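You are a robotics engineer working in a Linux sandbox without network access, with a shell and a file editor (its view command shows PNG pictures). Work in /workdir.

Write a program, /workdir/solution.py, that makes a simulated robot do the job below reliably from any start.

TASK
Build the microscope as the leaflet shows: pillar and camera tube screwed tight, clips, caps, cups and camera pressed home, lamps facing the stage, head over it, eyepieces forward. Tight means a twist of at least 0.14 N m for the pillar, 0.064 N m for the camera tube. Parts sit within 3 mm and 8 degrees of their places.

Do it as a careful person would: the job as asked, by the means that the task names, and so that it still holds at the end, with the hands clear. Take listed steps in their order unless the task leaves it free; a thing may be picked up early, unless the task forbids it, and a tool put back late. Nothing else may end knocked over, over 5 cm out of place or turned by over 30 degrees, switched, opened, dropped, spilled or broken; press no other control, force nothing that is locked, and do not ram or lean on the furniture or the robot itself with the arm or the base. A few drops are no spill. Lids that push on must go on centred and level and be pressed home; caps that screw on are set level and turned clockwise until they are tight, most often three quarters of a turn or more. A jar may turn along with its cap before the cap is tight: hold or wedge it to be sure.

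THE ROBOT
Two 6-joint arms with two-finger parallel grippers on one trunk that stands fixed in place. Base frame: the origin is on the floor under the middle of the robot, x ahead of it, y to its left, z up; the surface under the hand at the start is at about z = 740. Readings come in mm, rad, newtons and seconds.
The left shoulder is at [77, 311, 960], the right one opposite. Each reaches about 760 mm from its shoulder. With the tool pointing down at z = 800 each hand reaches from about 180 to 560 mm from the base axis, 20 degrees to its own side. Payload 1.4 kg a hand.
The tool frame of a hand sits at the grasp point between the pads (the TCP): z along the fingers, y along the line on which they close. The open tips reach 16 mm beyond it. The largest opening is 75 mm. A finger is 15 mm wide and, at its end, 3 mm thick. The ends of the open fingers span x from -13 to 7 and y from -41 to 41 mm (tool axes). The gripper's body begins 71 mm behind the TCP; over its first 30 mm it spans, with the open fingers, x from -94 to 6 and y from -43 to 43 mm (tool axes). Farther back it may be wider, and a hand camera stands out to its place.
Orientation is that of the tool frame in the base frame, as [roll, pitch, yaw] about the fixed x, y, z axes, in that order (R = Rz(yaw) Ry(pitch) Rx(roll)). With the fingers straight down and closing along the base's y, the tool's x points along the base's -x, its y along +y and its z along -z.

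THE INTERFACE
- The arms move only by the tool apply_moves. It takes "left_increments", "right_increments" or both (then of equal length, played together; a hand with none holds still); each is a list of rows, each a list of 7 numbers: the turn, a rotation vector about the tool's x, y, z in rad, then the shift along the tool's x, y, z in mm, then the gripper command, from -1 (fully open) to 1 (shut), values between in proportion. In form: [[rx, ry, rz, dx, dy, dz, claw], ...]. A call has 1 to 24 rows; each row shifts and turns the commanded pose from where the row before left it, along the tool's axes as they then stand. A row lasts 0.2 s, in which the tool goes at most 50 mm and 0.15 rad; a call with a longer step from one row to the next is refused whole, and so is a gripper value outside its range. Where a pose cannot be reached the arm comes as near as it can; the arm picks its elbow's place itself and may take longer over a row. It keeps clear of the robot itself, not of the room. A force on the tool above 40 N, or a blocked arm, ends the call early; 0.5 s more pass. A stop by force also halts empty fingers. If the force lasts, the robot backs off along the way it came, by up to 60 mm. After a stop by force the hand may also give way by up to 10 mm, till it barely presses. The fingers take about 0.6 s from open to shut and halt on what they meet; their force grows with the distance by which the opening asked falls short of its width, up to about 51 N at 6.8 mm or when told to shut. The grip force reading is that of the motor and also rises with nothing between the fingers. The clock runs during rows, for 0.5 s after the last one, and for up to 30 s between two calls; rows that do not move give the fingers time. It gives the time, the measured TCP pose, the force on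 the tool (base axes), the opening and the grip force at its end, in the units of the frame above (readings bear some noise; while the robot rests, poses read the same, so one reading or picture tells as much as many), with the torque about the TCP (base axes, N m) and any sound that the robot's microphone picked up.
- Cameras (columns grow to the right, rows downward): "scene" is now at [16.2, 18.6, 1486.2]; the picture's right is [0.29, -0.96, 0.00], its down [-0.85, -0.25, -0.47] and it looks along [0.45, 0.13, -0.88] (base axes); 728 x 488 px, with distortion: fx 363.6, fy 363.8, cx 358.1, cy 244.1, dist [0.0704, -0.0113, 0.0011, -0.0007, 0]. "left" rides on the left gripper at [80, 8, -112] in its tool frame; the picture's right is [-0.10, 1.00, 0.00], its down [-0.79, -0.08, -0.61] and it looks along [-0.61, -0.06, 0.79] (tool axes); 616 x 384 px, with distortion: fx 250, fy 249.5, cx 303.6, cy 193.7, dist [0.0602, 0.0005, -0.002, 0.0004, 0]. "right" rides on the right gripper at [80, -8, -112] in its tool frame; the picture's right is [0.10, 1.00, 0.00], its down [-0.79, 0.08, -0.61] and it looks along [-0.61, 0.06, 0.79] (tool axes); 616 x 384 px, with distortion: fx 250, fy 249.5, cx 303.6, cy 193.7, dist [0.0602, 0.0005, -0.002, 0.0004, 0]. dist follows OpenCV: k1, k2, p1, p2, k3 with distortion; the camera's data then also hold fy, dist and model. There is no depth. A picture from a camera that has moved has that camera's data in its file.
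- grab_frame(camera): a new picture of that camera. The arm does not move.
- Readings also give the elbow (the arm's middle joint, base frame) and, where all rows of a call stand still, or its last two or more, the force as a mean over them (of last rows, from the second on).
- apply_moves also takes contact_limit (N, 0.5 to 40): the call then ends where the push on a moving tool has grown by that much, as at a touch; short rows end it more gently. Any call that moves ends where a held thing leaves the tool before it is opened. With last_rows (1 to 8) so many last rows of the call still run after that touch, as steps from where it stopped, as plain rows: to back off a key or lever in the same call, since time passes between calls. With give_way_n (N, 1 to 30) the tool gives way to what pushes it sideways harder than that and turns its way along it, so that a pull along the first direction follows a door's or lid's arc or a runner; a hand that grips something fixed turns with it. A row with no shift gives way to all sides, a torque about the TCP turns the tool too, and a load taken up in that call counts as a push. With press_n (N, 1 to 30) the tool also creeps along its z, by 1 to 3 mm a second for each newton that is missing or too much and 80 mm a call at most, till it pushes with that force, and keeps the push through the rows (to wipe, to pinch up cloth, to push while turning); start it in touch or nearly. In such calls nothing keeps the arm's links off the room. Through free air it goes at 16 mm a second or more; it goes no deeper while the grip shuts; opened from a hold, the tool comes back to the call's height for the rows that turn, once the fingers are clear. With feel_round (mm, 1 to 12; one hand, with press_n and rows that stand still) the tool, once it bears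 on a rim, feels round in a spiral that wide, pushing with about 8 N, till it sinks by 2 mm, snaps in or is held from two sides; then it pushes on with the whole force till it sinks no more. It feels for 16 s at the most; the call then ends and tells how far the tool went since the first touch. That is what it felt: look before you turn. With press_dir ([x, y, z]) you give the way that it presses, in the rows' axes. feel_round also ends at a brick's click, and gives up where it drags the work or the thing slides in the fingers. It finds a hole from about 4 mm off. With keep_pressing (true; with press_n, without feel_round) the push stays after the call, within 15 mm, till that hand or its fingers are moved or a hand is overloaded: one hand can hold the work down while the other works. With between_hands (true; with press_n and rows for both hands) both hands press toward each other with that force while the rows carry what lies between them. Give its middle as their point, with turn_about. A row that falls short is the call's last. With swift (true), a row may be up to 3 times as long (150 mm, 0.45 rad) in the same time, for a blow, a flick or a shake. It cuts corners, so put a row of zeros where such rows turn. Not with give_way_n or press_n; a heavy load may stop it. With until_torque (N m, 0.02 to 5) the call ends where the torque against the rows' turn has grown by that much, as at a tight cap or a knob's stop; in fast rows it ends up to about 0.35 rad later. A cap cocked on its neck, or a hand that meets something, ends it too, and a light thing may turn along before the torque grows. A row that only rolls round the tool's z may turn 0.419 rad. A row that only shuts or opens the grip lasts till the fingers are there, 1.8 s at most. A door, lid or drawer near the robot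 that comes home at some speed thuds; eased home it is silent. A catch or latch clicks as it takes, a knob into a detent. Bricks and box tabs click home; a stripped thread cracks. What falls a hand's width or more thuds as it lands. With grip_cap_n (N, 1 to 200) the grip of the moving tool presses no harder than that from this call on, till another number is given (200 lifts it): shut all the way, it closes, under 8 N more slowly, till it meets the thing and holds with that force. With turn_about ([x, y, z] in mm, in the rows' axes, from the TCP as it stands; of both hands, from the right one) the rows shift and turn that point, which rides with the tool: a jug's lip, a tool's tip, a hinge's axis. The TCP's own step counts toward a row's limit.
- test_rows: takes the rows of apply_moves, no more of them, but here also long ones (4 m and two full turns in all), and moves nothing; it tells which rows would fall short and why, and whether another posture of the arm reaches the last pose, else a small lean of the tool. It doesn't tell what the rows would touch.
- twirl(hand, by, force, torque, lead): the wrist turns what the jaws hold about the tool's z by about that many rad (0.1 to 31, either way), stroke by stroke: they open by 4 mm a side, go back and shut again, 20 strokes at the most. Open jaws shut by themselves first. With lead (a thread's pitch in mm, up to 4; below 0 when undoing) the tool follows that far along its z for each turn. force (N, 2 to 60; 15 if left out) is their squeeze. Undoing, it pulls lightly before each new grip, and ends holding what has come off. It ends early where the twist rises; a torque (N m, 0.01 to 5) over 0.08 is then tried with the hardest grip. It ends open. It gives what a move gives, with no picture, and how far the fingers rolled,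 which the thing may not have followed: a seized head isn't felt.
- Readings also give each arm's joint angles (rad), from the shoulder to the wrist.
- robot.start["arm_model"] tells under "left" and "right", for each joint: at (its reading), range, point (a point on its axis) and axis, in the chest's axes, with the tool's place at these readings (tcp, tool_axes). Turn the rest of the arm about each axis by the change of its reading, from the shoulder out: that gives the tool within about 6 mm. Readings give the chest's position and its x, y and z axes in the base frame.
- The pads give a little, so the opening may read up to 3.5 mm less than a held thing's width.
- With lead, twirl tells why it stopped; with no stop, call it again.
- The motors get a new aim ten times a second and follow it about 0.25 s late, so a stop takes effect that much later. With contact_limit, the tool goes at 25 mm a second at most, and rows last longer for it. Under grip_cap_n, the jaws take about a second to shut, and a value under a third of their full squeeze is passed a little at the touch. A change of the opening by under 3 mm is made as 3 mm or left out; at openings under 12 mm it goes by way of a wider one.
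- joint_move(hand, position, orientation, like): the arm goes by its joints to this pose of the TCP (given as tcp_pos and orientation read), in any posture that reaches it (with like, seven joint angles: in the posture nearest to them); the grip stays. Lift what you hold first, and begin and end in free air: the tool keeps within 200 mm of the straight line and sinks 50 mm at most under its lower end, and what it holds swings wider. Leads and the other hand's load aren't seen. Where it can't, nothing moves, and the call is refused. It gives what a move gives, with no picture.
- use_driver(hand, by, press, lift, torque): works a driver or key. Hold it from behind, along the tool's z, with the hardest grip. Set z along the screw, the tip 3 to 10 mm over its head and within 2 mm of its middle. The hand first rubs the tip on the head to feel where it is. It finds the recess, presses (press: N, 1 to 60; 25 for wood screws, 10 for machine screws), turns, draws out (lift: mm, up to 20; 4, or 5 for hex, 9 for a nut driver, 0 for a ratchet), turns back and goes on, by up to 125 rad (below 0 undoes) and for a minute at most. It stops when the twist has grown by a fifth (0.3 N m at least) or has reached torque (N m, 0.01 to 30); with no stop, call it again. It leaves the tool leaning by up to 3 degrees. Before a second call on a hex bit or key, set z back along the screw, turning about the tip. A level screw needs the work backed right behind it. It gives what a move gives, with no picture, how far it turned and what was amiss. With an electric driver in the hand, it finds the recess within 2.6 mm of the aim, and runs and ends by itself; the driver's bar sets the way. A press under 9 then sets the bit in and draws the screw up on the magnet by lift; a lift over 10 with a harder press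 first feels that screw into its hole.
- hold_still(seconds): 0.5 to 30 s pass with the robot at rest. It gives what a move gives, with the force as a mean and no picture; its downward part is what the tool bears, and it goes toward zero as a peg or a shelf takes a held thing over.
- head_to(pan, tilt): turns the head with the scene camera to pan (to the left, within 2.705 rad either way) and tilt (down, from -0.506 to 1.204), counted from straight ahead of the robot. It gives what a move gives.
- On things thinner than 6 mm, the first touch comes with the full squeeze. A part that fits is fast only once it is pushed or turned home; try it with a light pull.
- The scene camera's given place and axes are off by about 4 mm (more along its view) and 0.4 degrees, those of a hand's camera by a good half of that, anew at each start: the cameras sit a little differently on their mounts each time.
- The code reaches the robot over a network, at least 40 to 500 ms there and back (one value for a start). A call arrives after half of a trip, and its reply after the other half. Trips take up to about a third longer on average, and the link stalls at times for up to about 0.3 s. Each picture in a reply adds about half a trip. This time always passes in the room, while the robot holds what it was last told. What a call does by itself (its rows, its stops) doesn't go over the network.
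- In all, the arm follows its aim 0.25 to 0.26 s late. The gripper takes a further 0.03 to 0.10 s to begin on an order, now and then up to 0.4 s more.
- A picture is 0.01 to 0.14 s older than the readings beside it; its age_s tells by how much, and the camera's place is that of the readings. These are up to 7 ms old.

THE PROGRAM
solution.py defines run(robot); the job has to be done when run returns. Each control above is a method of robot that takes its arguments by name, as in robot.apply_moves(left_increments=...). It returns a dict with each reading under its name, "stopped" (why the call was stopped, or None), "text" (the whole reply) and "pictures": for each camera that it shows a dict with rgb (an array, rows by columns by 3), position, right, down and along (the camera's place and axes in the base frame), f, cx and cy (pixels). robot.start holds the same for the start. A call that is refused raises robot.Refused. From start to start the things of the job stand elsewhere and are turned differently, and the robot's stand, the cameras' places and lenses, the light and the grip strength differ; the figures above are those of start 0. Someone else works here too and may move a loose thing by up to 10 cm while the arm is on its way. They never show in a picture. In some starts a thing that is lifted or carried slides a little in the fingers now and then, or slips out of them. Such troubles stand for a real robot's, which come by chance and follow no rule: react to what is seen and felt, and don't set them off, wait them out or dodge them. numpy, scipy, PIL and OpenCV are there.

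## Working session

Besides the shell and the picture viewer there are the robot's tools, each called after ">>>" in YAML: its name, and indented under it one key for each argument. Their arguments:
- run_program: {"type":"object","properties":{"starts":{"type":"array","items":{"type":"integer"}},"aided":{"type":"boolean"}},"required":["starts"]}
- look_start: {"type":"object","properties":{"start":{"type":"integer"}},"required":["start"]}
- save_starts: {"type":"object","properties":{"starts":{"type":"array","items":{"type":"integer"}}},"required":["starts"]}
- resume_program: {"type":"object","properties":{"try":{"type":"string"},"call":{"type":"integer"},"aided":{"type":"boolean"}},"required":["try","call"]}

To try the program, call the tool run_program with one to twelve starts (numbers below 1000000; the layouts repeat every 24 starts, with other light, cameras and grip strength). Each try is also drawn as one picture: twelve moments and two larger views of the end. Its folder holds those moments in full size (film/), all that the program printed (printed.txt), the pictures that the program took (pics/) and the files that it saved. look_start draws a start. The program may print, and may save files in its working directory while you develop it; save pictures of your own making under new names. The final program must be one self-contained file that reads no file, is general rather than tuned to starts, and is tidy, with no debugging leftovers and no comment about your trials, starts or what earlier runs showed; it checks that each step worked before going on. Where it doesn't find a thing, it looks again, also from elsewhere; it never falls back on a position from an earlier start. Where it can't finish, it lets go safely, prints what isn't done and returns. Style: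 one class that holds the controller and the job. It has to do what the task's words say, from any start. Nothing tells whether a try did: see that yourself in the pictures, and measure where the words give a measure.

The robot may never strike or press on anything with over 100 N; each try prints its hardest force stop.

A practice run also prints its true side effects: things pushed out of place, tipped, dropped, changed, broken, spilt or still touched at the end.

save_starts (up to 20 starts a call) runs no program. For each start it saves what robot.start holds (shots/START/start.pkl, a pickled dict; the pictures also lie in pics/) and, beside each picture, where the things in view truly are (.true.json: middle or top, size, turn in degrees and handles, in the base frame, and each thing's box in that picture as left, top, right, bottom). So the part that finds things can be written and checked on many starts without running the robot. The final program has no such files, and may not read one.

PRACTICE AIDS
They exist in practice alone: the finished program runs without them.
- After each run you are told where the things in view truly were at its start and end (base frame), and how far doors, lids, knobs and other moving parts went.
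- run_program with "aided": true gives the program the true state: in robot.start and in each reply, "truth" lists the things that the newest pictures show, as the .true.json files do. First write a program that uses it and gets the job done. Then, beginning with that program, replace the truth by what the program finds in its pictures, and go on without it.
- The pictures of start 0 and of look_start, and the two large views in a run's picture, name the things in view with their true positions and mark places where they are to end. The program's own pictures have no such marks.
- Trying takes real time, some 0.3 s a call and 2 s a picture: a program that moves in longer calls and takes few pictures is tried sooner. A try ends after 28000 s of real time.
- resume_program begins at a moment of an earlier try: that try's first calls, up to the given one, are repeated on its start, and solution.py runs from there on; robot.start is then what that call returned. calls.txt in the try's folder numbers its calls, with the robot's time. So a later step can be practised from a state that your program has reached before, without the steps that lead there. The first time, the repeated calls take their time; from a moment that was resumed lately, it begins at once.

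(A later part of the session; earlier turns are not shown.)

```bash
cd /workdir; cat src/g_grips.py src/e_kinematics.py
```

```text
# ---------------------------------------------------------------- how the parts are held, and where they go

ROUND = {"filter", "plate", "pillar", "sleeve", "cap", "tube", "eyepiece", "cup"}
SWIVELS = {"clip", "lamp", "arm", "head", "camera"}
STEP = 7.5 * DEG
TIP, PAD = [(2.2, 14), (5, 13.7)], [(2, 11), (0, 5), (-4, 0)]


def around(point, width, cost, depths, count=1, axis=Z):
    """Handles across a round piece, in so many directions; the point may be given by its height on the part's axis."""
    point = np.array(point) if np.ndim(point) else point * Z
    return [(point, rot(2 * math.pi * i / count * axis) @ cross(axis, X), width, cost, depths) for i in range(count)]


def across(point, closing, width, cost, depths=PAD):
    return [(np.array(point), way * closing, width, cost, depths) for way in (1, -1)]


HANDLES = {
    "filter": around(1.5, 40, 0, None),
    "plate": around(2.5, 60, 0, None),
    "clip": around(9.5, 11, 0, TIP, 24) + across((0, -13, 2.7), Z, 1, 1, TIP) + across((0, -28, 2.7), Z, 1, 1.2, TIP),
    "lamp": around(13, 14.6, 0, TIP, 24) + across((0, -26.6, 52.6), rot(32 * DEG * X) @ Z, 17, 1.5, TIP)
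    + across((0, 0, 36), Y, 4.8, 1.5, TIP),
    "pillar": around(70, 22, 0.2, PAD[1:]) + around(100, 22, 0, PAD[1:]) + around(130, 22, 0.1, PAD[1:]),
    "sleeve": around(45, 32, 0, PAD[1:]) + around(58, 32, 0.1, PAD[:2]),
    "arm": around(34, 44.4, 0.2, PAD, 24) + around(22, 44.4, 0.2, PAD[1:], 24) + across((0, -39.4, 28), X, 64, 0.3)
    + [h for a in range(-90, 91, 45) for h in across(rot(a * DEG * Z) @ [0, -30.6, 10] - 105.5 * Y, rot(a * DEG * Z) @ Y, 7.2, 3, PAD[:1])],
    "cap": around(7.5, 26, 0, TIP + PAD[:1]) + around(10, 26, 0.5, TIP),
    "head": [h for y, z, cost in ((-4, 46, 0), (6, 48, 0.1), (18, 48, 0.3), (6, 38, 0.1)) for h in across((0, y, z), X, 56, cost)]
    + around(17, 58.8, 0.3, PAD[:2], 24) + around(-11, 50, 1.5, PAD[:2], 24)
    + [h for x in (-1, 1) for h in across((37 * x, -38.5, 42), Y, 36, 2) + across((37 * x, -40, 43.2), Z, 26.5, 2)
       + around([28 * x, -56.4, 82.7] - 12 * TUBE_AXIS, 30, 2.5, PAD[:2], 12, TUBE_AXIS)],
    "tube": around(17, 30, 0, PAD) + around(25, 30, 0.1, PAD[:2]) + around(9, 30, 0.5, PAD[:1]),
    "camera": around(22, 38, 0, PAD) + around(29, 38, 0.1, TIP + PAD[:2]),
    "eyepiece": around(13, 29, 0, PAD) + around(18, 29, 0.3, TIP),
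    "cup": around(8, 32.9, 0, TIP + PAD[:1]),
}
TOPS = {"clip": (14.5, 0), "cap": (16, 8), "camera": (36, 18), "cup": (13.5, 26)}


class Grips:
    """The ways to pinch one kind of part: the tool's pose in the part's frame, the pinched point, width and cost."""

    def __init__(self, kind):
        found = []
        for point, closing, width, cost, depths in HANDLES[kind]:
            for tilt in np.arange(-24, 24) * STEP:
                down = rot(tilt * closing) @ unit(cross(closing, cross(closing, Z if abs(closing[2]) < 0.99 else X)))
                axes = np.column_stack([cross(closing, down), closing, down])
                for x, z in depths or self.flush(axes, point[2]):
                    found.append((frame(point - axes @ [x, 0, z], axes), point, width, cost + 0.02 * max(z - 5, 0)))
        tools, points, widths, costs = (np.array(column, float) for column in zip(*found))
        inside = spread(tools, BALLS[:, :3] + widths[:, None, None] * BALLS[:, 4:] * Y)
        room = SHAPES[kind].distance(inside.reshape(-1, 3)).reshape(len(tools), -1) - BALLS[:, 3]
        kept = (room > np.where(BALLS[:, 2] > -60, -0.3, 4)).all(1)
        self.tools, self.points, self.widths, self.costs = tools[kept], points[kept], widths[kept], costs[kept]

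    @staticmethod
    def flush(axes, height):
        """The point of the pads that takes a disc so that the fingers end level with its underside."""
        if axes[2, 2] > -0.6:
            return []
        corner = min([(7.5, 0, 16.2), (2.2, 0, 16.2), (-3, 0, 16.2)], key=lambda c: axes[2] @ c + 1e-3 * abs(c[0] - 2))
        return [(corner + (height - 0.8) * axes[2])[::2]]

    @classmethod
    @functools.cache
    def of(cls, kind):
        return cls(kind)


def about_z(pose, angles):
    return pose @ frames(np.zeros(3), spin(2, angles))


def twins(kind, pose):
    """The poses that a part may be taken to have when it has this one, as far as they are of use for a grip."""
    if kind not in ROUND:
        return about_z(pose, np.arange(4 if kind == "camera" else 1) * math.pi / 2)
    if abs(pose[2, 2]) > 0.7:
        return about_z(pose, np.arange(24) * 2 * STEP)
    return about_z(pose, math.atan2(pose[2, 1], pose[2, 0]) + np.array([0, math.pi]))


class Seat:
    """Where a part goes on another and how it is made fast.

    It slides in by entry, of which it goes free under a light push; it finds its way in from catch off, may then
    lean by so many degrees, and is let go at drop above its place."""

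    def __init__(self, kind, on, place, entry, free, catch, lean, fit=None, axes=None, drop=0.0):
        self.kind, self.on, self.pose, self.fit = kind, on, frame(place, axes), fit
        self.entry, self.free, self.catch, self.lean, self.drop = entry, free, catch, lean, drop
        self.parent, self.part, self.fast = None, None, False


def leaflet_steps():
    """The seats in the leaflet's order. Each names the kind of part that bears it."""
    lean, aim = spin(0, 30 * DEG), math.atan2(64, 52)
    return [
        [Seat("filter", "base", (0, -30, DECK - 6.5), 6.5, 1.2, 1, 0.3, drop=2.2)],
        [Seat("plate", "base", (0, -30, DECK - 3.5), 3.5, 0.8, 1, 0.3, drop=2.7)],
        [Seat("clip", "base", (x, 10, DECK), 8, 4.5, 1, 1.5, "press") for x in (-22, 22)],
        [Seat("lamp", "base", (way * 64, 22, DECK), 11, 5, 1.2, 3, None, spin(2, -way * aim)) for way in (-1, 1)],
        [Seat("pillar", "base", (0, 75, 30), 10.5, 4, 1.2, 0.3, "screw")],
        [Seat("sleeve", "pillar", (0, 0, 0), 158, 5, 3, 0.5)],
        [Seat("arm", "pillar", (0, 0, 70), 88, 5, 3, 1.2)],
        [Seat("cap", "pillar", (0, 0, 150.8), 7.2, 3, 1.2, 1, "press")],
        [Seat("head", "arm", (0, -105.5, 17.5), 33, 7, 3.5, 0.7)],
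        [Seat("tube", "head", (0, 8, 61), 6.5, 3, 1.2, 0.5, "screw")],
        [Seat("camera", "tube", (0, 0, 33.1), 6.2, 3, 1.2, 1, "press")],
        [Seat("eyepiece", "head", (x, -56.4, 82.7), 19.5, 5, 1.2, 1.5, None, lean) for x in (-28, 28)],
        [Seat("cup", "eyepiece", (0, 0, 23.3), 4.6, 2, 1.2, 2, "press") for _ in range(2)]]


def resting(kind, up, place=(0, 0), yaw=0.0):
    """The pose of a part that is laid on the table with this direction of its own upward, its middle over a place."""
    shape, axes = SHAPES[kind], spin(2, yaw) @ rot(swing(up, Z) if up[2] > -0.999 else math.pi * X)
    for _ in range(4):
        down, (normals, depths) = -axes[2], shape.hull
        with np.errstate(divide="ignore"):
            face = normals[np.where(normals @ down > 0, depths / (normals @ down), np.inf).argmin()]
        axes = rot(swing(axes @ face, -Z)) @ axes
    return frame([*(place - (axes @ shape.middle)[:2]), TABLE - (shape.cloud @ axes[2]).min()], axes)


RESTS = {kind: [Z] for kind in HANDLES}
RESTS.update(clip=[X, -X], lamp=[X, -X], tube=[Z, X], eyepiece=[Z, X], camera=[Z, X])


# ---------------------------------------------------------------- the arms' build

SIDE = {"left": 1, "right": -1}
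UPPER_ARM, FOREARM, WRIST, REACH = 264.0, np.array([-60.0, 0, 245.0]), 74.0, np.array([44.0, 0, 166.3])
JOINT_LOW = np.array([-2.5, -1.53, 0.035, -1.535, -1.535, -2.059])
JOINT_HIGH = np.array([2.5, 2.05, 3.05, 1.535, 1.535, 2.059])
MASSES = np.array([1.2, 0.9, 0.45, 0.4, 0.75])


def spin(axis, angles):
    """Rotation matrices about coordinate axis 0, 1 or 2, for any array of angles."""
    angles = np.asarray(angles, float)
    m = np.zeros(angles.shape + (3, 3))
    i, j = (axis + 1) % 3, (axis + 2) % 3
    m[..., axis, axis] = 1
    m[..., i, i] = m[..., j, j] = np.cos(angles)
    m[..., j, i] = np.sin(angles)
    m[..., i, j] = -m[..., j, i]
    return m


def frames(places, axes):
    poses = np.zeros(np.broadcast_shapes(np.shape(places)[:-1], np.shape(axes)[:-2]) + (4, 4))
    poses[..., :3, :3], poses[..., :3, 3], poses[..., 3, 3] = axes, places, 1
    return poses


def spread(poses, points):
    """Points given in a frame, placed at each of an array of poses."""
    return points @ np.swapaxes(poses[..., :3, :3], -1, -2) + poses[..., None, :3, 3]


def shoulder(hand):
    return np.array([60.0, 300.0 * SIDE[hand], 960.0])


def skeleton(hand, joints):
    """The tool's pose, and a point on each joint's axis with that axis; for any array of postures."""
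    a = np.asarray(joints, float)
    foot = spin(2, a[..., 0])
    upper, fore, wrist = (foot @ spin(1, a[..., 1:n].sum(-1)) for n in (2, 3, 4))
    tool = wrist @ spin(0, a[..., 4]) @ spin(2, a[..., 5])
    steps = [shoulder(hand) + 0 * foot[..., 0], 20 * foot[..., 0], UPPER_ARM * upper[..., 2], fore @ FOREARM,
             WRIST * wrist[..., 2], 0 * foot[..., 0]]
    points = np.cumsum(np.stack(steps, -2), -2)
    axes = np.stack([foot[..., 2], foot[..., 1], foot[..., 1], foot[..., 1], wrist[..., 0], tool[..., 2]], -2)
    return frames(points[..., 5, :] + tool @ REACH, tool), points, axes


def forward(hand, joints):
    return skeleton(hand, joints)[0]


def backward(hand, poses):
    """The elbow-up posture for any array of tool poses; out of reach, the elbow's angle leaves its range."""
    axes = poses[..., :3, :3]
    w = poses[..., :3, 3] - axes @ REACH - shoulder(hand)
    yaw = np.arctan2(w[..., 1], w[..., 0])
    r = spin(2, -yaw) @ axes
    pitch = (np.arctan2(r[..., 0, 2], r[..., 2, 2]) + math.pi / 2) % (2 * math.pi) - math.pi / 2
    out, up = np.hypot(w[..., 0], w[..., 1]) - 20 - WRIST * np.sin(pitch), w[..., 2] - WRIST * np.cos(pitch)
    fore = np.linalg.norm(FOREARM)
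    cosine = (out ** 2 + up ** 2 - UPPER_ARM ** 2 - fore ** 2) / (2 * UPPER_ARM * fore)
    bend = np.arccos(np.clip(cosine, -1, 1))
    lift = np.arctan2(out, up) - np.arctan2(fore * np.sin(bend), UPPER_ARM + fore * np.cos(bend))
    elbow = bend - math.atan2(FOREARM[0], FOREARM[2])
    return np.stack([yaw, lift, elbow - 3 * np.maximum(cosine - 1, 0), pitch - lift - elbow,
                     -np.arcsin(np.clip(r[..., 1, 2], -1, 1)), np.arctan2(r[..., 1, 0], r[..., 1, 1])], -1)


def slack(joints):
    """How far a posture is from the nearest joint limit or from a stretched elbow."""
    room = np.minimum(joints - JOINT_LOW, JOINT_HIGH - joints)
    room[..., 2] = np.minimum(room[..., 2], (joints[..., 2] - 0.33) / 2.5)
    return room.min(-1)


def jacobian(hand, joints, point=None):
    """The step of the tool, taken at a point, for a turn of each joint."""
    tool, points, axes = skeleton(hand, joints)
    return np.vstack([cross(axes, (tool[:3, 3] if point is None else point) - points).T, axes.T])


def burden(hand, joints, load=0.0):
    """The torque in N m that the arm's own weight and a load in kg put on each joint."""
    tool, points, axes = skeleton(hand, joints)
    middles = np.vstack([(points[1:4] + points[2:5]) / 2, points[5], apply(tool, [-30, 0, -90]), tool[:3, 3]])
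    weights = -9.81e-3 * np.append(MASSES, load)[:, None] * Z
    return np.array([axes[j] @ cross(middles - points[j], weights)[max(j - 1, 0):].sum(0) for j in range(6)])


def tool_pose(reply, hand):
    return frame(reply[hand + "_tcp_pos"], Rotation.from_euler("xyz", reply[hand + "_orientation"]).as_matrix())


def joint_angles(reply, hand):
    yaw, lift, _, elbow, pitch, swivel, roll = reply[hand + "_joint angles"]
    return np.array([yaw, lift, elbow, pitch, swivel - math.pi / 2, roll]) * np.where([1, 0, 0, 0, 1, 1], -SIDE[hand], 1)


def gripper_balls():
    """Balls that fill a gripper: x, y, z in the tool's frame, radius, and the share of the opening that adds to y."""
    balls, sections = [], np.array(FINGER_SECTIONS[::-1]).T
    for z in (14.7, 11, 6.5, 1, -6, -15, -26, -40, -57):
        back, inner, outer = (np.interp(z, sections[0], values) for values in sections[1:])
        r = (outer - inner) / 2
        for x in np.linspace(back + r, 7.5 - r, int((7.5 - back - 2 * r) / (2 * r + 1.5)) + 2):
            balls += [(x, way * (inner + r), z, r, way / 2) for way in (1, -1)]
    balls += [(x, way * 23, z, 5, way / 2) for x in (-89, 3) for z in (-52, -63) for way in (1, -1)]
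    balls += [(x, y, -86, 17, 0) for x in (-79, -56, -32, -9) for y in (-28, 0, 28)]
    balls += [(x, y, -72, 6, 0) for x in (-89, 1) for y in (-39, -13, 13, 39)]
    balls += [(-44, 0, -125, 38, 0), (-44, 0, -166, 44, 0), (5, 0, -122, 16, 0), (32, 0, -124, 14, 0), (58, 0, -124, 14, 0),
              (84, 0, -124, 22, 0)]
    return np.array(balls)


BALLS = gripper_balls()
LINK_BALLS = [(1, 0.6, 42), (1, 1.0, 48), (2, 0.25, 46), (2, 0.5, 40), (2, 0.75, 38), (2, 1.0, 44), (3, 0.5, 42)]
RADII = np.concatenate([BALLS[:, 3], [r for _, _, r in LINK_BALLS], [42]])


def balls(hand, joints, width):
    """The middles of the balls that fill the gripper and the arm, for any array of postures."""
    tool, points, axes = skeleton(hand, joints)
    inside = BALLS[:, :3] + np.asarray(width, float)[..., None, None] * BALLS[:, 4:] * Y
    links = [points[..., j, :] * (1 - f) + points[..., j + 1, :] * f for j, f, _ in LINK_BALLS]
    motor = points[..., 4, :] - 42 * axes[..., 4, :]
    return np.concatenate([spread(tool, inside), np.stack(links + [motor], -2)], -2)
```

```bash
cd /workdir; cat src/h_space.py
```

```text
# ---------------------------------------------------------------- free room, and the ways through it

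FAR = 30.0
OTHER = {"left": "right", "right": "left"}
PARK = np.array([0, -0.7, 1.6, 0.3, 0, 0])
SIGHT = np.linspace([18, 0, -15], [70, 0, -115], 9)
PADDED = RADII + np.concatenate([np.clip((10 - BALLS[:, 2]) * 0.04, 0, 6), np.full(len(RADII) - len(BALLS), 10)])


class Space:
    """What one arm may run into. Postures are true joint angles, and a gap is never counted as more than FAR.

    For plans, the other arm is taken to be parked."""

    def __init__(self, belief, hand, without=(), parked=False):
        self.hand, self.foot, self.mat, self.floor = hand, belief.foot(hand), belief.mat, belief.floor
        self.bend = belief.bend(hand, belief.read[hand])
        self.solids = [(thing.shape, belief.pose(thing)) for thing in belief.things
                       if thing not in without and thing.holder != hand]
        self.solids += [(BENCH, frame([0, self.mat[0, 1], TABLE])), (TRUNK, np.eye(4))]
        other = OTHER[hand]
        self.other = apply(belief.foot(other), balls(other, PARK if parked else belief.posture(other), belief.width[other]))

    def postures(self, tools):
        return backward(self.hand, inverse(self.foot) @ tools)

    def tools(self, postures):
        return self.foot @ forward(self.hand, postures)

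    def slack(self, postures):
        return slack(postures - self.bend)

    def gap(self, points, radii, solids=None):
        """The least gap between the surroundings and each row of balls."""
        gaps = np.minimum(points[..., 2] - self.floor, (self.mat[1] + 8 - points[..., :2]).min(-1)) - radii
        shape, gaps, points = gaps.shape, gaps.ravel(), points.reshape(-1, 3)
        radii = np.broadcast_to(radii, shape).ravel()
        low, high = points.min(0) - radii.max() - FAR, points.max(0) + radii.max() + FAR
        for solid, pose in self.solids if solids is None else solids:
            middle, reach = apply(pose, solid.middle), np.abs(pose[:3, :3]) @ (solid.high - solid.middle)
            if (middle + reach > low).all() and (middle - reach < high).all():
                near = np.flatnonzero(points[:, 2] - radii < middle[2] + reach[2] + FAR)
                near = near[(np.abs(points[near] - middle) - reach).max(1) < radii[near] + FAR]
                gaps[near] = np.minimum(gaps[near], solid.distance((points[near] - pose[:3, 3]) @ pose[:3, :3]) - radii[near])
        near = np.flatnonzero(SIDE[self.hand] * points[:, 1] - radii < (SIDE[self.hand] * self.other[:, 1] + RADII).max() + FAR)
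        if len(near):
            big = RADII > 12
            apart = cdist(points[near], self.other[big]) - RADII[big] - 15
            gaps[near] = np.minimum(gaps[near], apart.min(1) - radii[near])
        return np.minimum(gaps.reshape(shape), FAR)

    def clearance(self, postures, width, load=None):
        """The gaps that the fingertips leave, and those of the rest of the arm with its load (a shape and its pose)."""
        gaps = self.gap(apply(self.foot, balls(self.hand, postures, width)), PADDED)
        tips = np.flatnonzero(BALLS[:, 2] > -10)
        rest = np.delete(gaps, tips, -1).min(-1)
        if load is not None:
            rest = np.minimum(rest, self.gap(spread(self.tools(postures) @ load[1], load[0].sparse), 2).min(-1))
        return gaps[..., tips].min(-1), rest

    def passable(self, start, end, width, load, margin):
        """Whether the joints may go straight from one posture to another; near the ends the margin shrinks."""
        ends = self.tools(np.linspace(start, end, 6))
        far = np.linalg.norm(np.diff(ends[:, :3, 3], axis=0), axis=1).sum() + 150 * np.abs(end - start)[3:].max()
        share = np.linspace(0, 1, int(far / 20) + 3)
        gaps = np.minimum(*self.clearance(start + share[:, None] * (end - start), width, load))
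        return (gaps >= np.minimum(margin, np.minimum(gaps[0] + 0.1 * far * share, gaps[-1] + 0.1 * far * (1 - share)) - 1)).all()

    def route(self, start, end, width, load=None):
        """Postures that lead from one posture to another, or None."""
        if self.passable(start, end, width, load, 20):
            return [end]
        random, ends = np.random.default_rng(1), self.tools(np.array([start, end]))
        steps = (unit(random.normal(0, 1, (2, 14, 3)) + Z - ends[:, None, :3, 2]) * random.uniform(30, 150, (2, 14, 1)))
        steps[:, :3], steps[:, 3:5] = np.outer([40, 80, 140], [-0.3, 0, 1]), -ends[:, None, :3, 2] * [[40], [90]]
        near = self.postures(frames(ends[:, None, :3, 3] + steps, ends[:, None, :3, :3])).reshape(-1, 6)
        share = random.uniform(0, 1, (300, 1))
        vias = start + share * (end - start)
        vias += random.uniform(0, 0.8, (300, 1)) * (PARK - vias) * [0.3, 1, 1, 1, 0.5, 0] + random.normal(0, 0.2, (300, 6))
        vias = np.vstack([near[self.slack(near) > 0.05], vias[self.slack(vias) > 0.1]])
        nodes = np.vstack([start, end, vias[np.minimum(*self.clearance(vias, width, load)) > 12][:90]])
        lengths = cdist(nodes * [3, 3, 2, 1, 1, 0.5], nodes * [3, 3, 2, 1, 1, 0.5]) + 0.3
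        for margin in (20, 9):
            graph, checked = lengths.copy(), set()
            for _ in range(250):
                cost, before = dijkstra(graph, indices=1, return_predecessors=True)
                if not np.isfinite(cost[0]):
                    break
                path = [0]
                while path[-1] != 1:
                    path.append(before[path[-1]])
                for a, b in zip(path, path[1:]):
                    if (a, b) not in checked and not self.passable(nodes[a], nodes[b], width, load, margin):
                        graph[a, b] = graph[b, a] = np.inf
                        break
                    checked.add((a, b))
                else:
                    return list(nodes[path[1:]])
        return None

    def access(self, grips, tools, out, spare, exact=True, graze=0.3):
        """What it costs to take or leave a part at each row of tool poses, one for each of its grips, when the part
        leaves along out, the fingers open by spare and their tips may graze what lies round it by so much."""
        costs, open_ = np.full(tools.shape[:2], np.inf), tools[..., 2, 2] < 0.2
        tools, which = tools[open_], np.nonzero(open_)[1]
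        stages = np.stack([tools, tools @ frame(-35 * Z), frames(tools[:, :3, 3] + out, tools[:, :3, :3])], 1)
        postures = self.postures(stages)
        room = self.slack(postures).min(1)
        cost = np.where(room > 0.06, grips.costs[which] + 0.12 / np.maximum(room, 0.06), np.inf)
        cost += 3 * np.maximum(1.15 - postures[:, 0, 2], 0)
        good = np.flatnonzero(np.isfinite(cost))
        if len(good):
            low = (spread(tools[good], BALLS[:, :3])[..., 2] - PADDED[:len(BALLS)]).min(1)
            cost[good[low < TABLE - graze]] = np.inf
        for stage in range(3 if exact else 0):
            good = np.flatnonzero(np.isfinite(cost))
            if len(good):
                tips, rest = self.clearance(postures[good, stage], np.minimum(grips.widths[which[good]] + spare, 75))
                squeeze = 1.5 / (np.maximum(rest, 0) + 1.5) + 1 / (np.maximum(tips, 0) + 1.5)
                cost[good] += np.where((tips > -graze) & (rest > 0.5 - graze), squeeze * (1 if stage == 0 else 0.4), np.inf)
        good = np.flatnonzero(np.isfinite(cost) & exact)
        if len(good):
            cost[good] += np.clip(-self.gap(spread(tools[good], SIGHT), 8, self.solids[:-2]).min(1) / 6, 0, 1.5)
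        costs[open_] = cost
        return costs


class Stop:
    """A pose that a part may be taken from or left at, with its twins and what each grip of each hand costs there.

    With skews, the fingers may come at the part turned by so much about the vertical; it swings in as they shut."""

    def __init__(self, kind, poses, out, cost=0.0, seated=False, skews=(0,)):
        self.grips, self.out, self.cost, self.seated, self.exact = Grips.of(kind), out, cost, seated, False
        self.poses, self.skews = np.repeat(poses, len(skews), 0), np.tile(skews, len(poses))
        self.spare = 7 if seated else 14 + 30 * max(skews)

    def tools(self, twins=slice(None)):
        tools, turns = self.poses[twins, None] @ self.grips.tools, spin(2, self.skews[twins])[..., None, :, :]
        points = spread(self.poses[twins], self.grips.points)
        return frames(points - (turns @ points[..., None])[..., 0], turns) @ tools if self.skews.any() else tools

    def rate(self, spaces, exact, graze=0.3):
        costs = np.hstack([space.access(self.grips, self.tools(), self.out, self.spare, exact, graze) for space in spaces])
        costs += 6 * np.abs(self.skews)[:, None]
        self.exact, self.twin, self.costs = exact, costs.argmin(0), costs.min(0) + (0 if exact else 0.9)


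class Leg:
    """One hand takes a part at one stop and leaves it at the next. The tool's pose as it comes (take), once the part
    has lined up (grip) and the pinched point count from the part, whose pose is this one at first and goal at last."""

    def __init__(self, hand, grip, pose, start, twin, end, end_twin):
        grips, own = start.grips, inverse(pose) @ start.poses[twin]
        self.hand, self.start, self.end, self.width = hand, start, end, grips.widths[grip]
        self.take, self.grip = inverse(pose) @ start.tools([twin])[0, grip], own @ grips.tools[grip]
        self.point, self.goal = apply(own, grips.points[grip]), end.poses[end_twin] @ inverse(own)


def free_spots(belief, space, part):
    """Places on the mat with the most room round them, spread over what the arms reach."""
    low, high = belief.mat
    grid = np.mgrid[max(low[0] + 45, 240):600:20, low[1] + 60:high[1] - 60:20].reshape(2, -1).T
    room = np.full(len(grid), 140.0)
    for shape, pose in space.solids[:-2]:
        room = np.minimum(room, cdist(grid, apply(pose, shape.cloud[::3])[:, :2]).min(1))
    room -= np.hypot(*(part.shape.high - part.shape.middle)[:2]) if part.kind not in ("lamp", "clip") else part.shape.radius
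    room = np.minimum(room, np.minimum(high[1] - grid[:, 1], 200) - 70)
    spots = []
    for wish in ((380, 0), (300, 0), (460, 0), (380, 130), (380, -130), (400, 300), (400, -300), (300, 200), (300, -200)):
        merit = np.where(room > 10, np.minimum(room, 70) - 0.3 * np.linalg.norm(grid - wish, axis=1), -np.inf)
        for spot in spots:
            merit[np.linalg.norm(grid - spot, axis=1) < 45] = -np.inf
        if np.isfinite(merit.max()):
            spots.append(grid[merit.argmax()])
    return spots


def table_stops(belief, space, part):
    """The ways to lay a part on free places of the mat."""
    return [Stop(part.kind, twins(part.kind, resting(part.kind, up, spot, yaw)), 25 * Z, 2.0)
            for spot in free_spots(belief, space, part) for up in RESTS[part.kind]
            for yaw in np.arange(1 if part.kind in ROUND and up is Z else 12) * 4 * STEP]


def seat_stops(belief, space, seat):
    """The seat as a stop; a part that swivels there may also be put in turned, at a cost."""
    pose = belief.pose(seat.parent) @ seat.pose @ frame(seat.drop * Z)
    out = pose[:3, 2] * (seat.entry + 12)
    if seat.kind in ROUND:
        return [Stop(seat.kind, about_z(pose, np.arange(24) * 2 * STEP), out, 0, True)]
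    stops = []
    for yaw in np.arange(-11, 13) * 2 * STEP if seat.kind != "camera" else np.arange(-2, 4) * 2 * STEP:
        sweep = about_z(pose, np.linspace(0, yaw, int(abs(yaw) / STEP) + 1))
        others = [solid for solid in space.solids if not np.allclose(solid[1], belief.pose(seat.parent))]
        above = SHAPES[seat.kind].sparse[SHAPES[seat.kind].sparse[:, 2] > 1]
        gaps = space.gap(spread(sweep, above), 0, others).min(1)
        if gaps.min() >= min(gaps[0] - 0.3, 3):
            stops.append(Stop(seat.kind, twins(seat.kind, sweep[-1]), out, 1.5 + abs(yaw) if yaw else 0, True))
    return stops


def plan(belief, part, seat, hands=tuple(SIDE)):
    """The cheapest way of a part to its seat, over the table where need be.

    Gives its cost and its legs: the hand, the grip, the poses to take and to leave the part at, and the stop."""
    kind, count = part.kind, len(Grips.of(part.kind).tools)
    spaces, pose = [Space(belief, hand, [part], True) for hand in hands], belief.pose(part)
    stops, best = [None] + seat_stops(belief, spaces[0], seat), (np.inf, [])
    for stop in stops[1:]:
        stop.rate(spaces, False)
    for by_table, skewed in ((False, False), (True, False), (True, True)):
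        if skewed or not by_table:
            skews = np.arange(-4, 5) * 10 * DEG if skewed and not (kind in ROUND and abs(pose[2, 2]) > 0.7) else (0,)
            stops[0] = Stop(kind, twins(kind, pose), Z * (45 if kind == "head" else 25), skews=skews)
            stops[0].rate([Space(belief, hand, (), True) for hand in hands] if skewed else spaces, True, 1.2)
        else:
            for stop in table_stops(belief, spaces[0], part):
                stop.rate(spaces, False)
                stops.append(stop)
        while True:
            costs, fees = np.array([stop.costs for stop in stops]), np.array([stop.cost for stop in stops])
            seated = np.array([stop.seated for stop in stops])
            total, trails = np.where(np.arange(len(stops)) == 0, 0, np.inf), [[] for _ in stops]
            for _ in range(4 if by_table else 1):
                holding = np.where(seated, np.inf, total)[:, None] + costs
                reached = holding.min(0) + costs + fees[:, None]
                trails = [trails[holding[:, grip].argmin()] + [(holding[:, grip].argmin(), grip, i)]
                          if reached[i, grip] < total[i] else trails[i] for i, grip in enumerate(reached.argmin(1))]
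                total = np.minimum(total, reached.min(1))
            end = np.where(seated, total, np.inf).argmin()
            unsure = [stops[i] for _, _, i in trails[end] if not stops[i].exact]
            if not unsure:
                break
            unsure[-1].rate(spaces, True)
        if seated[end] and np.isfinite(total[end]):
            best = total[end], [Leg(hands[grip // count], grip % count, stops[a].poses[0] if a else pose, stops[a], stops[a].twin[grip],
                                    stops[b], stops[b].twin[grip]) for a, grip, b in trails[end]]
        if best[0] < (12 if by_table else 6):
            break
    return best


def best_goal(belief, part, stops):
    """The cost, the stop and the pose at which a held part is best left, with the grip as it truly is."""
    space, tool = Space(belief, part.holder), inverse(part.pose)
    grip = SimpleNamespace(costs=np.zeros(1), widths=np.array([belief.width[part.holder] + 1]))
    best = (np.inf, None, None)
    for stop in stops:
        poses = stop.poses
        if part.kind in ROUND and abs(poses[0, 2, 2]) < 0.7:
            poses = about_z(poses[0], np.arange(48) * STEP)
            poses = poses[np.abs((poses @ tool)[:, 2, 1]) < 0.3]
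        if len(poses):
            costs = space.access(grip, (poses @ tool)[:, None], stop.out, stop.spare, graze=1.2)[:, 0] + stop.cost
            if costs.min() < best[0]:
                best = costs.min(), stop, poses[costs.argmin()]
    return best


def best_stroke(belief, part, yaw, hands=tuple(SIDE)):
    """The grip that turns a seated part best about its axis by this angle, or by as much of it as one stroke can.

    Gives a leg from the part's present pose to that at the stroke's end, and the stroke's angle; or None."""
    pose, grips, count = belief.pose(part), Grips.of(part.kind), max(math.ceil(abs(yaw) / STEP - 1e-6), 1)
    if part.kind in ROUND:
        starts = about_z(pose, np.arange(48) * math.copysign(STEP, yaw))
        poses, rows = starts, (np.arange(48)[:, None] + np.arange(count + 1)) % 48
    else:
        starts = twins(part.kind, pose)
        poses = np.concatenate([about_z(start, np.linspace(0, yaw, count + 1)) for start in starts])
        rows = np.arange(len(poses)).reshape(len(starts), -1)
    stop, best = Stop(part.kind, starts, np.zeros(3), 0, True), (np.inf,)
    lean = 1 + grips.tools[:, 2, 2]
    for hand in hands:
        costs = Space(belief, hand, [part], True).access(grips, poses[:, None] @ grips.tools, np.zeros(3), stop.spare + 3)
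        costs = np.maximum.accumulate(costs[rows], 1)[:, 1:] + 2 * lean
        costs += 2.5 * count / np.arange(1, count + 1)[:, None]
        best = min(best, (costs.min(), hand, *np.unravel_index(costs.argmin(), costs.shape)))
    if len(best) == 1 or not np.isfinite(best[0]):
        return None
    _, hand, twin, length, grip = best
    return Leg(hand, grip, pose, stop, twin, stop, twin), yaw * (length + 1) / count



def best_stamp(belief, part, hands=tuple(SIDE)):
    """The hand and the tool's pose, in a seated part's frame, that bring both fingertips to bear on its top; or None."""
    height, width = TOPS[part.kind]
    tilts = np.repeat(np.arange(-8, 6) * STEP, 24)
    axes = spin(2, np.tile(np.arange(24) * 2 * STEP, 14)) @ spin(1, math.pi + tilts)
    corners = np.column_stack([np.clip(2.2 - 40 * tilts, -3, 7.5), 0 * tilts, 16.2 + 0 * tilts])
    tools = frames(height * Z - (axes @ corners[..., None])[..., 0], axes)
    stamps = SimpleNamespace(widths=np.full(len(tools), width), costs=2 * tilts ** 2)
    pose = belief.pose(part)
    costs = np.array([Space(belief, hand, [part], True).access(stamps, (pose @ tools)[None], 12 * pose[:3, 2], 0)[0] for hand in hands])
    which, best = np.unravel_index(costs.argmin(), costs.shape)
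    return (hands[which], tools[best]) if np.isfinite(costs.min()) else None
```

```bash
cd /workdir; cat src/i_finder.py
```

```text
# ---------------------------------------------------------------- finding things

# For each material, against the mat: mean and deviation of the logs of brightness, redness and blueness.
TINTS = np.array([[(-0.05, 0, 0), (0.22, 0.025, 0.025)], [(0.25, 0.27, 0.09), (0.33, 0.035, 0.035)],
                  [(-1.08, 0.2, 0.12), (0.35, 0.08, 0.06)], [(-0.05, 0.2, 0.09), (0.45, 0.08, 0.05)],
                  [(-0.55, -0.23, 0.68), (0.35, 0.15, 0.17)], [(-0.5, 0.24, 0.17), (0.2, 0.025, 0.022)],
                  [(0.54, 0.28, 0), (0.2, 0.04, 0.05)]], np.float32)
MAINLY = {"base": [WHITE], "wide tray": [TRAY], "small tray": [TRAY], "head": [WHITE, BLACK], "arm": [WHITE], "pillar": [METAL],
          "camera": [BLUE], "filter": [BLUE], "lamp": [BLACK, METAL], "eyepiece": [BLACK, METAL], "tube": [BLACK, METAL],
          "clip": [METAL]}
HOMES = {"plate": ("wide tray", (0, 0, 14)), "filter": ("wide tray", (-80, 0, 14)), "pillar": ("small tray", (0, 0, 4.5))}
LEVELS = (0, 4.5, 14, DECK)
CELLS = {"base": 7, "wide tray": 6, "small tray": 6, "head": 6, "arm": 5, "lamp": 3, "clip": 2.5}
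LIES = {"head": [X, -X, -Y, -Z], "arm": [X, -X, -Z], "pillar": [X], "sleeve": [X], "camera": [-Z], "cap": [X], "tube": [-Z],
        "eyepiece": [-Z], "clip": [-Z]}


def tints(colours, green):
    return np.log((colours + 6) / (np.float32(green) + 6)) @ np.array([[0, 1, 0], [1, -1, -1], [0, 0, 1]], np.float32)


def likeness(tint, mean, scatter):
    """How well tints go with a material, in eighths of a log."""
    return (8 * np.log(np.exp(-0.5 * np.minimum(((tint - mean) / scatter) ** 2 @ np.ones(3, np.float32), 40)) / np.prod(scatter, -1) + 5)).astype(np.int8)


def greenish(colours):
    return (colours[..., 1] > 1.17 * colours[..., 0]) & (colours[..., 1] > 1.05 * colours[..., 2])


def find_mat(picture, camera):
    """The mat's near right and far left corners, and whether it ends within the picture."""
    _, labels, sizes, _ = cv2.connectedComponentsWithStats(greenish(picture.smooth).astype(np.uint8))
    pixels = np.argwhere(labels == 1 + sizes[1:, 4].argmax())[::3, ::-1]
    rays = picture.rays(pixels) @ camera[:3, :3].T
    places = camera[:2, 3] + rays[:, :2] * (TABLE - camera[2, 3]) / rays[:, 2:]
    return np.percentile(places, [0.2, 99.8], axis=0), picture.contains(pixels, 2).all()


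def find_leaflet(picture, camera, mat):
    """The leaflet's pose, by where its white rim borders on the mat."""
    green = greenish(picture.smooth)
    white = (picture.smooth.min(2) > np.median(picture.smooth[green, 1])) & ~green
    guesses = np.mgrid[mat[1, 0] - 290:mat[1, 0] - 160:4, mat[:, 1].mean() - 200:mat[:, 1].mean() + 200:6, -9:9.1:1.5].reshape(3, -1).T
    poses, merit = frames(np.column_stack([guesses[:, :2], 0 * guesses[:, 0] + TABLE]), spin(2, guesses[:, 2] * DEG)), 0
    for inward in (4, 9, -4, -9):
        rim = [(0, y, inward) for y in range(-210, 211, 30)] + [(0, way * (218 - inward), z) for z in range(10, 121, 22) for way in (1, -1)]
        pixels = picture.project(spread(inverse(camera) @ poses, rim @ rot(38 * DEG * Y).T))
        merit += picture.sample(pixels, (white if inward > 0 else green).astype(np.float32)).mean(1)
    return poses[merit.argmax()]


class View:
    """A picture with the arms as they stood, to be set against what is known."""

    def __init__(self, belief, name, picture):
        self.name, self.picture, self.arms = name, picture, belief.arms()
        green = greenish(picture.smooth[::4, ::4])
        if green.sum() > 150 or name not in belief.greens:
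            belief.greens[name] = np.median(picture.smooth[::4, ::4][green], 0) if green.any() else COLOURS[MAT]
        self.green = belief.greens[name]

    def prepare(self, belief):
        """Draws all that is known into the picture, freed of distortion."""
        picture = self.picture
        belief.recall(self.arms)
        self.camera = belief.camera(self.name, picture)[0]
        tint = tints(cv2.undistort(picture.smooth, picture.lens, picture.distortion), self.green)
        self.likes = np.stack([likeness(tint, *material) for material in TINTS])
        pixels = np.mgrid[0.5:picture.width:2, 0.5:picture.height:2].T
        self.rays = unit(np.dstack([pixels, np.ones(pixels.shape[:2])]) @ np.linalg.inv(picture.lens).T).astype(np.float32)
        rays = self.rays @ self.camera[:3, :3].T
        self.depth = ((TABLE - 2 - self.camera[2, 3]) / np.minimum(rays[..., 2], -1e-3)).astype(np.float32)
        places = self.camera[:2, 3] + rays[..., :2] * self.depth[..., None]
        near, far = places - belief.mat[0], (places - belief.mat[1]).max(-1)
        known = (near[..., 0] > 6) & (near[..., 1] > -120) & (far < 250) & picture.contains(picture.project(self.rays), 3)
        self.material = np.where(known, MAT, NOTHING).astype(np.uint8)
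        for shape, pose in belief.scene():
            self.draw(shape, pose)
        for beyond in (far, -near[..., 1]):
            samples = tint[::2, ::2][(beyond > 12) & (beyond < 80) & (self.material == MAT)]
            zone = cv2.resize((beyond > -10).astype(np.uint8), tint.shape[1::-1], interpolation=cv2.INTER_NEAREST).view(bool)
            likes = likeness(tint[zone], np.median(samples, 0), [0.3, 0.045, 0.05]) if len(samples) > 30 else 50
            self.likes[MAT][zone] = np.maximum(self.likes[MAT][zone], likes)

    def draw(self, shape, pose):
        seen = inverse(pose) @ self.camera
        for rows in np.array_split(np.arange(len(self.rays)), 8):
            depth, material = (v.reshape(len(rows), -1) for v in shape.cast(seen[:3, 3], self.rays[rows].reshape(-1, 3) @ seen[:3, :3].T))
            nearer = (depth < self.depth[rows]) & (self.material[rows] != HAND)
            self.depth[rows] = np.where(nearer, depth, self.depth[rows])
            self.material[rows] = np.where(nearer, material, self.material[rows])

    def gains(self, materials):
        """For each pixel: how much better these materials explain it than what is known, and how deep it is free."""
        size, known = self.likes.shape[:0:-1], np.zeros(self.likes.shape[1:], np.int8)
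        for material, likes in enumerate(self.likes):
            near = cv2.dilate((self.material == material).astype(np.uint8), np.ones((3, 3)))
            known = np.maximum(known, likes * cv2.resize(near, size, interpolation=cv2.INTER_NEAREST).view(np.int8))
        free = self.depth * self.rays[..., 2] * ~cv2.dilate((self.material >= HAND).astype(np.uint8), np.ones((5, 5))).view(bool)
        seam = cv2.resize(cv2.morphologyEx(self.material, cv2.MORPH_GRADIENT, np.ones((3, 3))), size, interpolation=cv2.INTER_NEAREST)
        gain = np.clip((self.likes[materials].max(0) - known) / np.float32(20), -1, np.where(seam, np.float32(0.2), np.float32(1)))
        return np.dstack([gain, cv2.resize(free, size, interpolation=cv2.INTER_NEAREST)])

    def sharpness(self, points):
        """Pixels to the millimetre at these points, as a mean; nothing where they are hidden."""
        inside = apply(inverse(self.camera), points)
        pixels = (inside @ self.picture.lens.T)[:, :2] / np.maximum(inside[:, 2:], 1)
        column, row = (np.clip(pixels, 0, [self.picture.width - 1, self.picture.height - 1]) / 2).astype(int).T
        seen = self.picture.contains(pixels, 8) & (self.depth[row, column] > np.linalg.norm(inside, axis=1) - 6)
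        return np.mean(seen * (inside[:, 2] > 20) * np.minimum(self.picture.lens[0, 0] / np.linalg.norm(inside, axis=1), 1.3))


class Stencil:
    """One way for a kind of thing to lie: points that it fills, then points on the ground just round it, with weights."""

    def __init__(self, kind, up, cell, bonus):
        shape, random = SHAPES[kind], np.random.default_rng(0)
        self.pose, self.bonus = resting(kind, up) if kind in HANDLES else frame(TABLE * Z), bonus
        inside = random.uniform(shape.low, shape.high, (12000, 3))
        depth = -shape.distance(inside)
        core, inside = inside[depth.argmax()], inside[(depth > -0.4) & (depth < 1.5 * cell)]
        placed = apply(self.pose, np.vstack([inside[:400], shape.cloud]))[:, :2]
        ground = random.uniform(placed.min(0) - 3 * cell, placed.max(0) + 3 * cell, (900, 2))
        ground = ground[np.abs(cdist(ground, placed).min(1) - 1.9 * cell) < 0.5 * cell]
        ground = apply(inverse(self.pose), np.column_stack([ground, np.full(len(ground), TABLE + 1)]))
        ground = ground[shape.distance(ground) > cell][:50]
        self.points = np.vstack([core, inside[:99], ground])
        self.weights = np.append(np.full(100, 0.01), np.full(len(ground), -0.6 / len(ground)))
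        self.pose = shifted(self.pose, -apply(self.pose, core) * [1, 1, 0])

    @classmethod
    @functools.cache
    def of(cls, kind):
        usual = RESTS.get(kind, [Z]) + [Y] * (kind == "head")
        return [cls(kind, up, CELLS.get(kind, 3.5), 0.1 * (i < len(usual))) for i, up in enumerate(usual + LIES.get(kind, []))]


class Evidence:
    """How much all views speak for one kind of thing at each cell of the room over the mat."""

    def __init__(self, belief, views, kind):
        self.kind, self.cell, shape = kind, CELLS.get(kind, 3.5), SHAPES[kind]
        self.stencils = Stencil.of(kind)
        top = max(apply(stencil.pose, stencil.points)[:, 2].max() for stencil in self.stencils) + 30 - TABLE
        self.low = np.append(belief.mat[0] - 30, TABLE)
        size = (np.append(belief.mat[1] - belief.mat[0] + 60, top) / self.cell).astype(int)
        total, weight = np.zeros((2, size[2], size[1], size[0]), np.float32)
        materials = MAINLY.get(kind, [BLACK])
        for view in views:
            gains, lens = view.gains(materials), view.picture.lens
            seen = lens @ (inverse(view.camera) @ frame(self.low, self.cell * np.eye(3)))[:3]
            level = (np.arange(size[1])[:, None] * seen[2, 1] + np.arange(size[0]) * seen[2, 0]).astype(np.float32)
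            for k in range(size[2]):
                plane = np.column_stack([seen[:, :2], seen[:, 3] + k * seen[:, 2]])
                layer, depth = cv2.warpPerspective(gains, plane, size[:2], flags=cv2.WARP_INVERSE_MAP), level + np.float32(plane[2, 2])
                counts = ((depth > 20) & (depth < layer[..., 1] + 3)) * np.float32(lens[0, 0]) / np.maximum(depth, 200)
                total[k] += counts * layer[..., 0]
                weight[k] += counts
        self.volume = np.ascontiguousarray((total / (weight + 0.15)).T)
        places = self.low + self.cell * np.mgrid[:size[0], :size[1], :1].reshape(3, -1).T
        eye, things = places.mean(0) + 1e5 * Z, belief.scene()[:len(KIT)]
        ground = [1e5 - cast(things, frame(eye), unit(part - eye))[0] for part in np.array_split(places, 16)]
        self.ground = cv2.dilate(np.concatenate(ground).reshape(size[:2]), np.ones((int(1.5 * shape.radius / self.cell) | 1,) * 2))

    def fill(self, stencil, poses):
        """How well a stencil goes with the evidence at each of these poses."""
        cells = (spread(poses, stencil.points) - self.low) / self.cell
        found = map_coordinates(self.volume, np.moveaxis(cells, -1, 0), order=1, mode="nearest")
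        return found @ stencil.weights + np.minimum(cells[..., :100, 2].min(-1) * self.cell + 1, 0) / 10

    def guesses(self, count):
        """The stencils and poses, flat on some level, that go best with the evidence and differ from each other."""
        found, shape, strides = [], SHAPES[self.kind], np.array(self.volume.strides) // 4
        for stencil in self.stencils:
            turns = 1 if self.kind in ROUND and abs(stencil.pose[2, 2]) > 0.7 else int(np.clip(shape.radius * 4 / self.cell, 24, 90))
            for level in LEVELS if self.kind in HANDLES else (0,):
                pose = shifted(stencil.pose, level * Z)
                layer = self.volume[..., round((apply(pose, stencil.points[0])[2] - TABLE) / self.cell)]
                layer = layer + 0.5 * cv2.dilate(np.ascontiguousarray(layer), np.ones((int(2 * shape.radius / self.cell) | 1,) * 2))
                layer = np.where(self.ground > level - 1 if level else True, layer, -1).ravel()
                spots = np.argpartition(-layer, 3000)[:3000]
                spots = spots[layer[spots] > 0.25]
                for yaw in np.arange(turns if len(spots) else 0) * 2 * math.pi / turns:
                    there = frame(axes=spin(2, yaw)) @ pose
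                    offsets = ((apply(there, stencil.points) - TABLE * Z) / self.cell).round().astype(int) @ strides
                    merit = self.volume.take(spots[:, None] * strides[1] + offsets, mode="clip") @ stencil.weights + stencil.bonus
                    for i in np.argsort(-merit)[:2 + 300 // turns]:
                        place = self.low[:2] + self.cell * np.array(divmod(spots[i], self.volume.shape[1]))
                        found.append((merit[i], stencil, shifted(there, np.append(place, 0))))
        return self.distinct(found, count)

    def distinct(self, guesses, count):
        """The best of these guesses (merit, stencil, pose) that differ from each other."""
        guesses, shape, chosen = sorted(guesses, key=lambda guess: -guess[0])[:2000], SHAPES[self.kind], []
        marks = np.array([shape.low * Z, shape.high * Z]) if self.kind in ROUND else self.stencils[0].points[:16]
        marks, left = spread(np.array([pose for _, _, pose in guesses]).reshape(-1, 4, 4), marks), np.ones(len(guesses), bool)
        while left.any() and len(chosen) < count:
            chosen.append(guesses[left.argmax()])
            left &= np.linalg.norm(marks - marks[left.argmax()], axis=2).mean(1) > 3 + 0.2 * shape.radius
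        return chosen

    def uneven(self, pose):
        """Whether anything lies near enough to a thing at this pose to prop it up."""
        cell = np.clip((apply(pose, SHAPES[self.kind].middle) - self.low)[:2] / self.cell, 0, np.array(self.ground.shape) - 1).astype(int)
        return self.ground[tuple(cell)] > 2

    def climb(self, stencil, pose, free, pace=1.0):
        """The pose near this one that goes best with the evidence; it may tilt and rise only if it is free to."""
        random, shape = np.random.default_rng(0), SHAPES[self.kind]
        scale = pace * self.cell * np.array([1, 1, free, *np.array([1.5 * free, 1.5 * free, 1.5]) / shape.radius])
        for share in (1, 1, 1, 0.7, 0.5, 0.35):
            steps, middle = random.standard_normal((100, 6)) * scale * share, apply(pose, shape.middle)
            steps[0] = 0
            poses = frames(middle + steps[:, :3], Rotation.from_rotvec(steps[:, 3:]).as_matrix()) @ frame(-middle) @ pose
            fills = self.fill(stencil, poses)
            pose = poses[fills.argmax()]
        return fills.max() + stencil.bonus - 0.1 * free, stencil, pose


def reversed_(tray):
    """A tray's pose with its ends exchanged, which leaves its outline as it is."""
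    return tray.pose @ frame(2 * tray.shape.middle * [1, 1, 0], spin(2, math.pi))


def trials(belief, evidence):
    """The poses that are worth a close fit, each with its merit so far and whether it is free to tilt."""
    guesses, found = evidence.guesses(16), []
    for tray in belief.of(HOMES[evidence.kind][0]) if evidence.kind in HOMES else ():
        for pose in () if tray.lost else (tray.pose, reversed_(tray)):
            fill, _, pose = evidence.climb(evidence.stencils[0], pose @ frame(HOMES[evidence.kind][1]), False, 0.5)
            found.append((fill + 0.5, pose, False))
    for free in (False, True) if evidence.kind in HANDLES else (False,):
        climbed = [evidence.climb(stencil, pose, free) for _, stencil, pose in guesses if not free or evidence.uneven(pose)]
        found += [(fill, pose, free) for fill, _, pose in evidence.distinct(climbed, 5 - free)]
    return found


def find(belief, views, thing, least):
    """Places a lost thing where the views speak most for it and its edges fit, if that has the least merit asked for."""
    evidence, start, results = Evidence(belief, views, thing.kind), belief.state(), []
    for fill, pose, free in trials(belief, evidence):
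        if any(0.5 * fill + 0.88 < result[0] for result in results):
            continue
        belief.restore(start)
        turn = 1.5 * evidence.cell / thing.shape.radius / DEG
        belief.place(thing, pose, doubt(3, turn + 2) if free else doubt((3, 3, 0.5), (1, 1, turn)) if thing.kind in HANDLES
                     else doubt((4, 4, 0.05), (0.02, 0.02, turn)))
        sharp = np.array([view.sharpness(apply(pose, evidence.stencils[0].points[:100])) for view in views])
        found = counted = 0
        for i in np.argsort(-sharp)[:6]:
            if sharp[i] > 0.1 and (counted < 1.5 or found > 0.3 * counted):
                belief.recall(views[i].arms)
                share = belief.observe(views[i].name, views[i].picture, thing, least=0.3)
                found, counted = (found + sharp[i] * share, counted + sharp[i]) if share is not None else (found, counted)
        share = found / (counted + 0.05)
        TRACE.append((thing.kind, fill, share, counted, free, share + 0.5 * fill, belief.pose(thing)))
        results.append((share + 0.5 * fill, share, counted, apply(pose, thing.shape.middle), belief.state()))
    results.sort(key=lambda result: -result[0])
    merit, share, counted, _, state = results[0] if results else (0, 0, 0, None, start)
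    belief.restore(state if merit > least and share > 0.33 else start)
    belief.recall(start[3])
    thing.clues, thing.sure = [result[3] for result in results], merit > 1.1 and counted > 2.2
    for view in () if thing.lost else views:
        view.draw(thing.shape, thing.pose)
    for tray in belief.of(HOMES[thing.kind][0]) if thing.kind in HOMES and not thing.lost else ():
        if np.linalg.norm(apply(reversed_(tray), HOMES[thing.kind][1]) - thing.pose[:3, 3]) < 20:
            belief.place(tray, reversed_(tray), doubt((2, 2, 0.05), (0.02, 0.02, 0.7)))
    return merit


def lacks(belief, name, picture, thing):
    """Whether a picture has the colours of what lies behind a thing rather than the thing's own."""
    scene, camera, index = belief.scene(), belief.camera(name, picture)[0], belief.things.index(thing)
    inside = apply(inverse(camera) @ scene[index][1], Stencil.of(thing.kind)[0].points[:100])
    pixels, (_, material, owner) = picture.project(inside), cast(scene, camera, unit(inside))
    behind = cast(scene[:index] + scene[index + 1:], camera, unit(inside))[1]
    seen = (owner == index) & picture.contains(pixels, 3) & (inside[:, 2] > 20) & (behind < HAND) & (behind != material)
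    if seen.sum() < 30:
        return False
    tint = tints(picture.sample(pixels[None, seen])[0], belief.greens[name])
    own, other = (likeness(tint, *TINTS[which[seen]].swapaxes(0, 1)) for which in (material, behind))
    return np.mean(other > own + 8) > 0.6


TRACE = []
```

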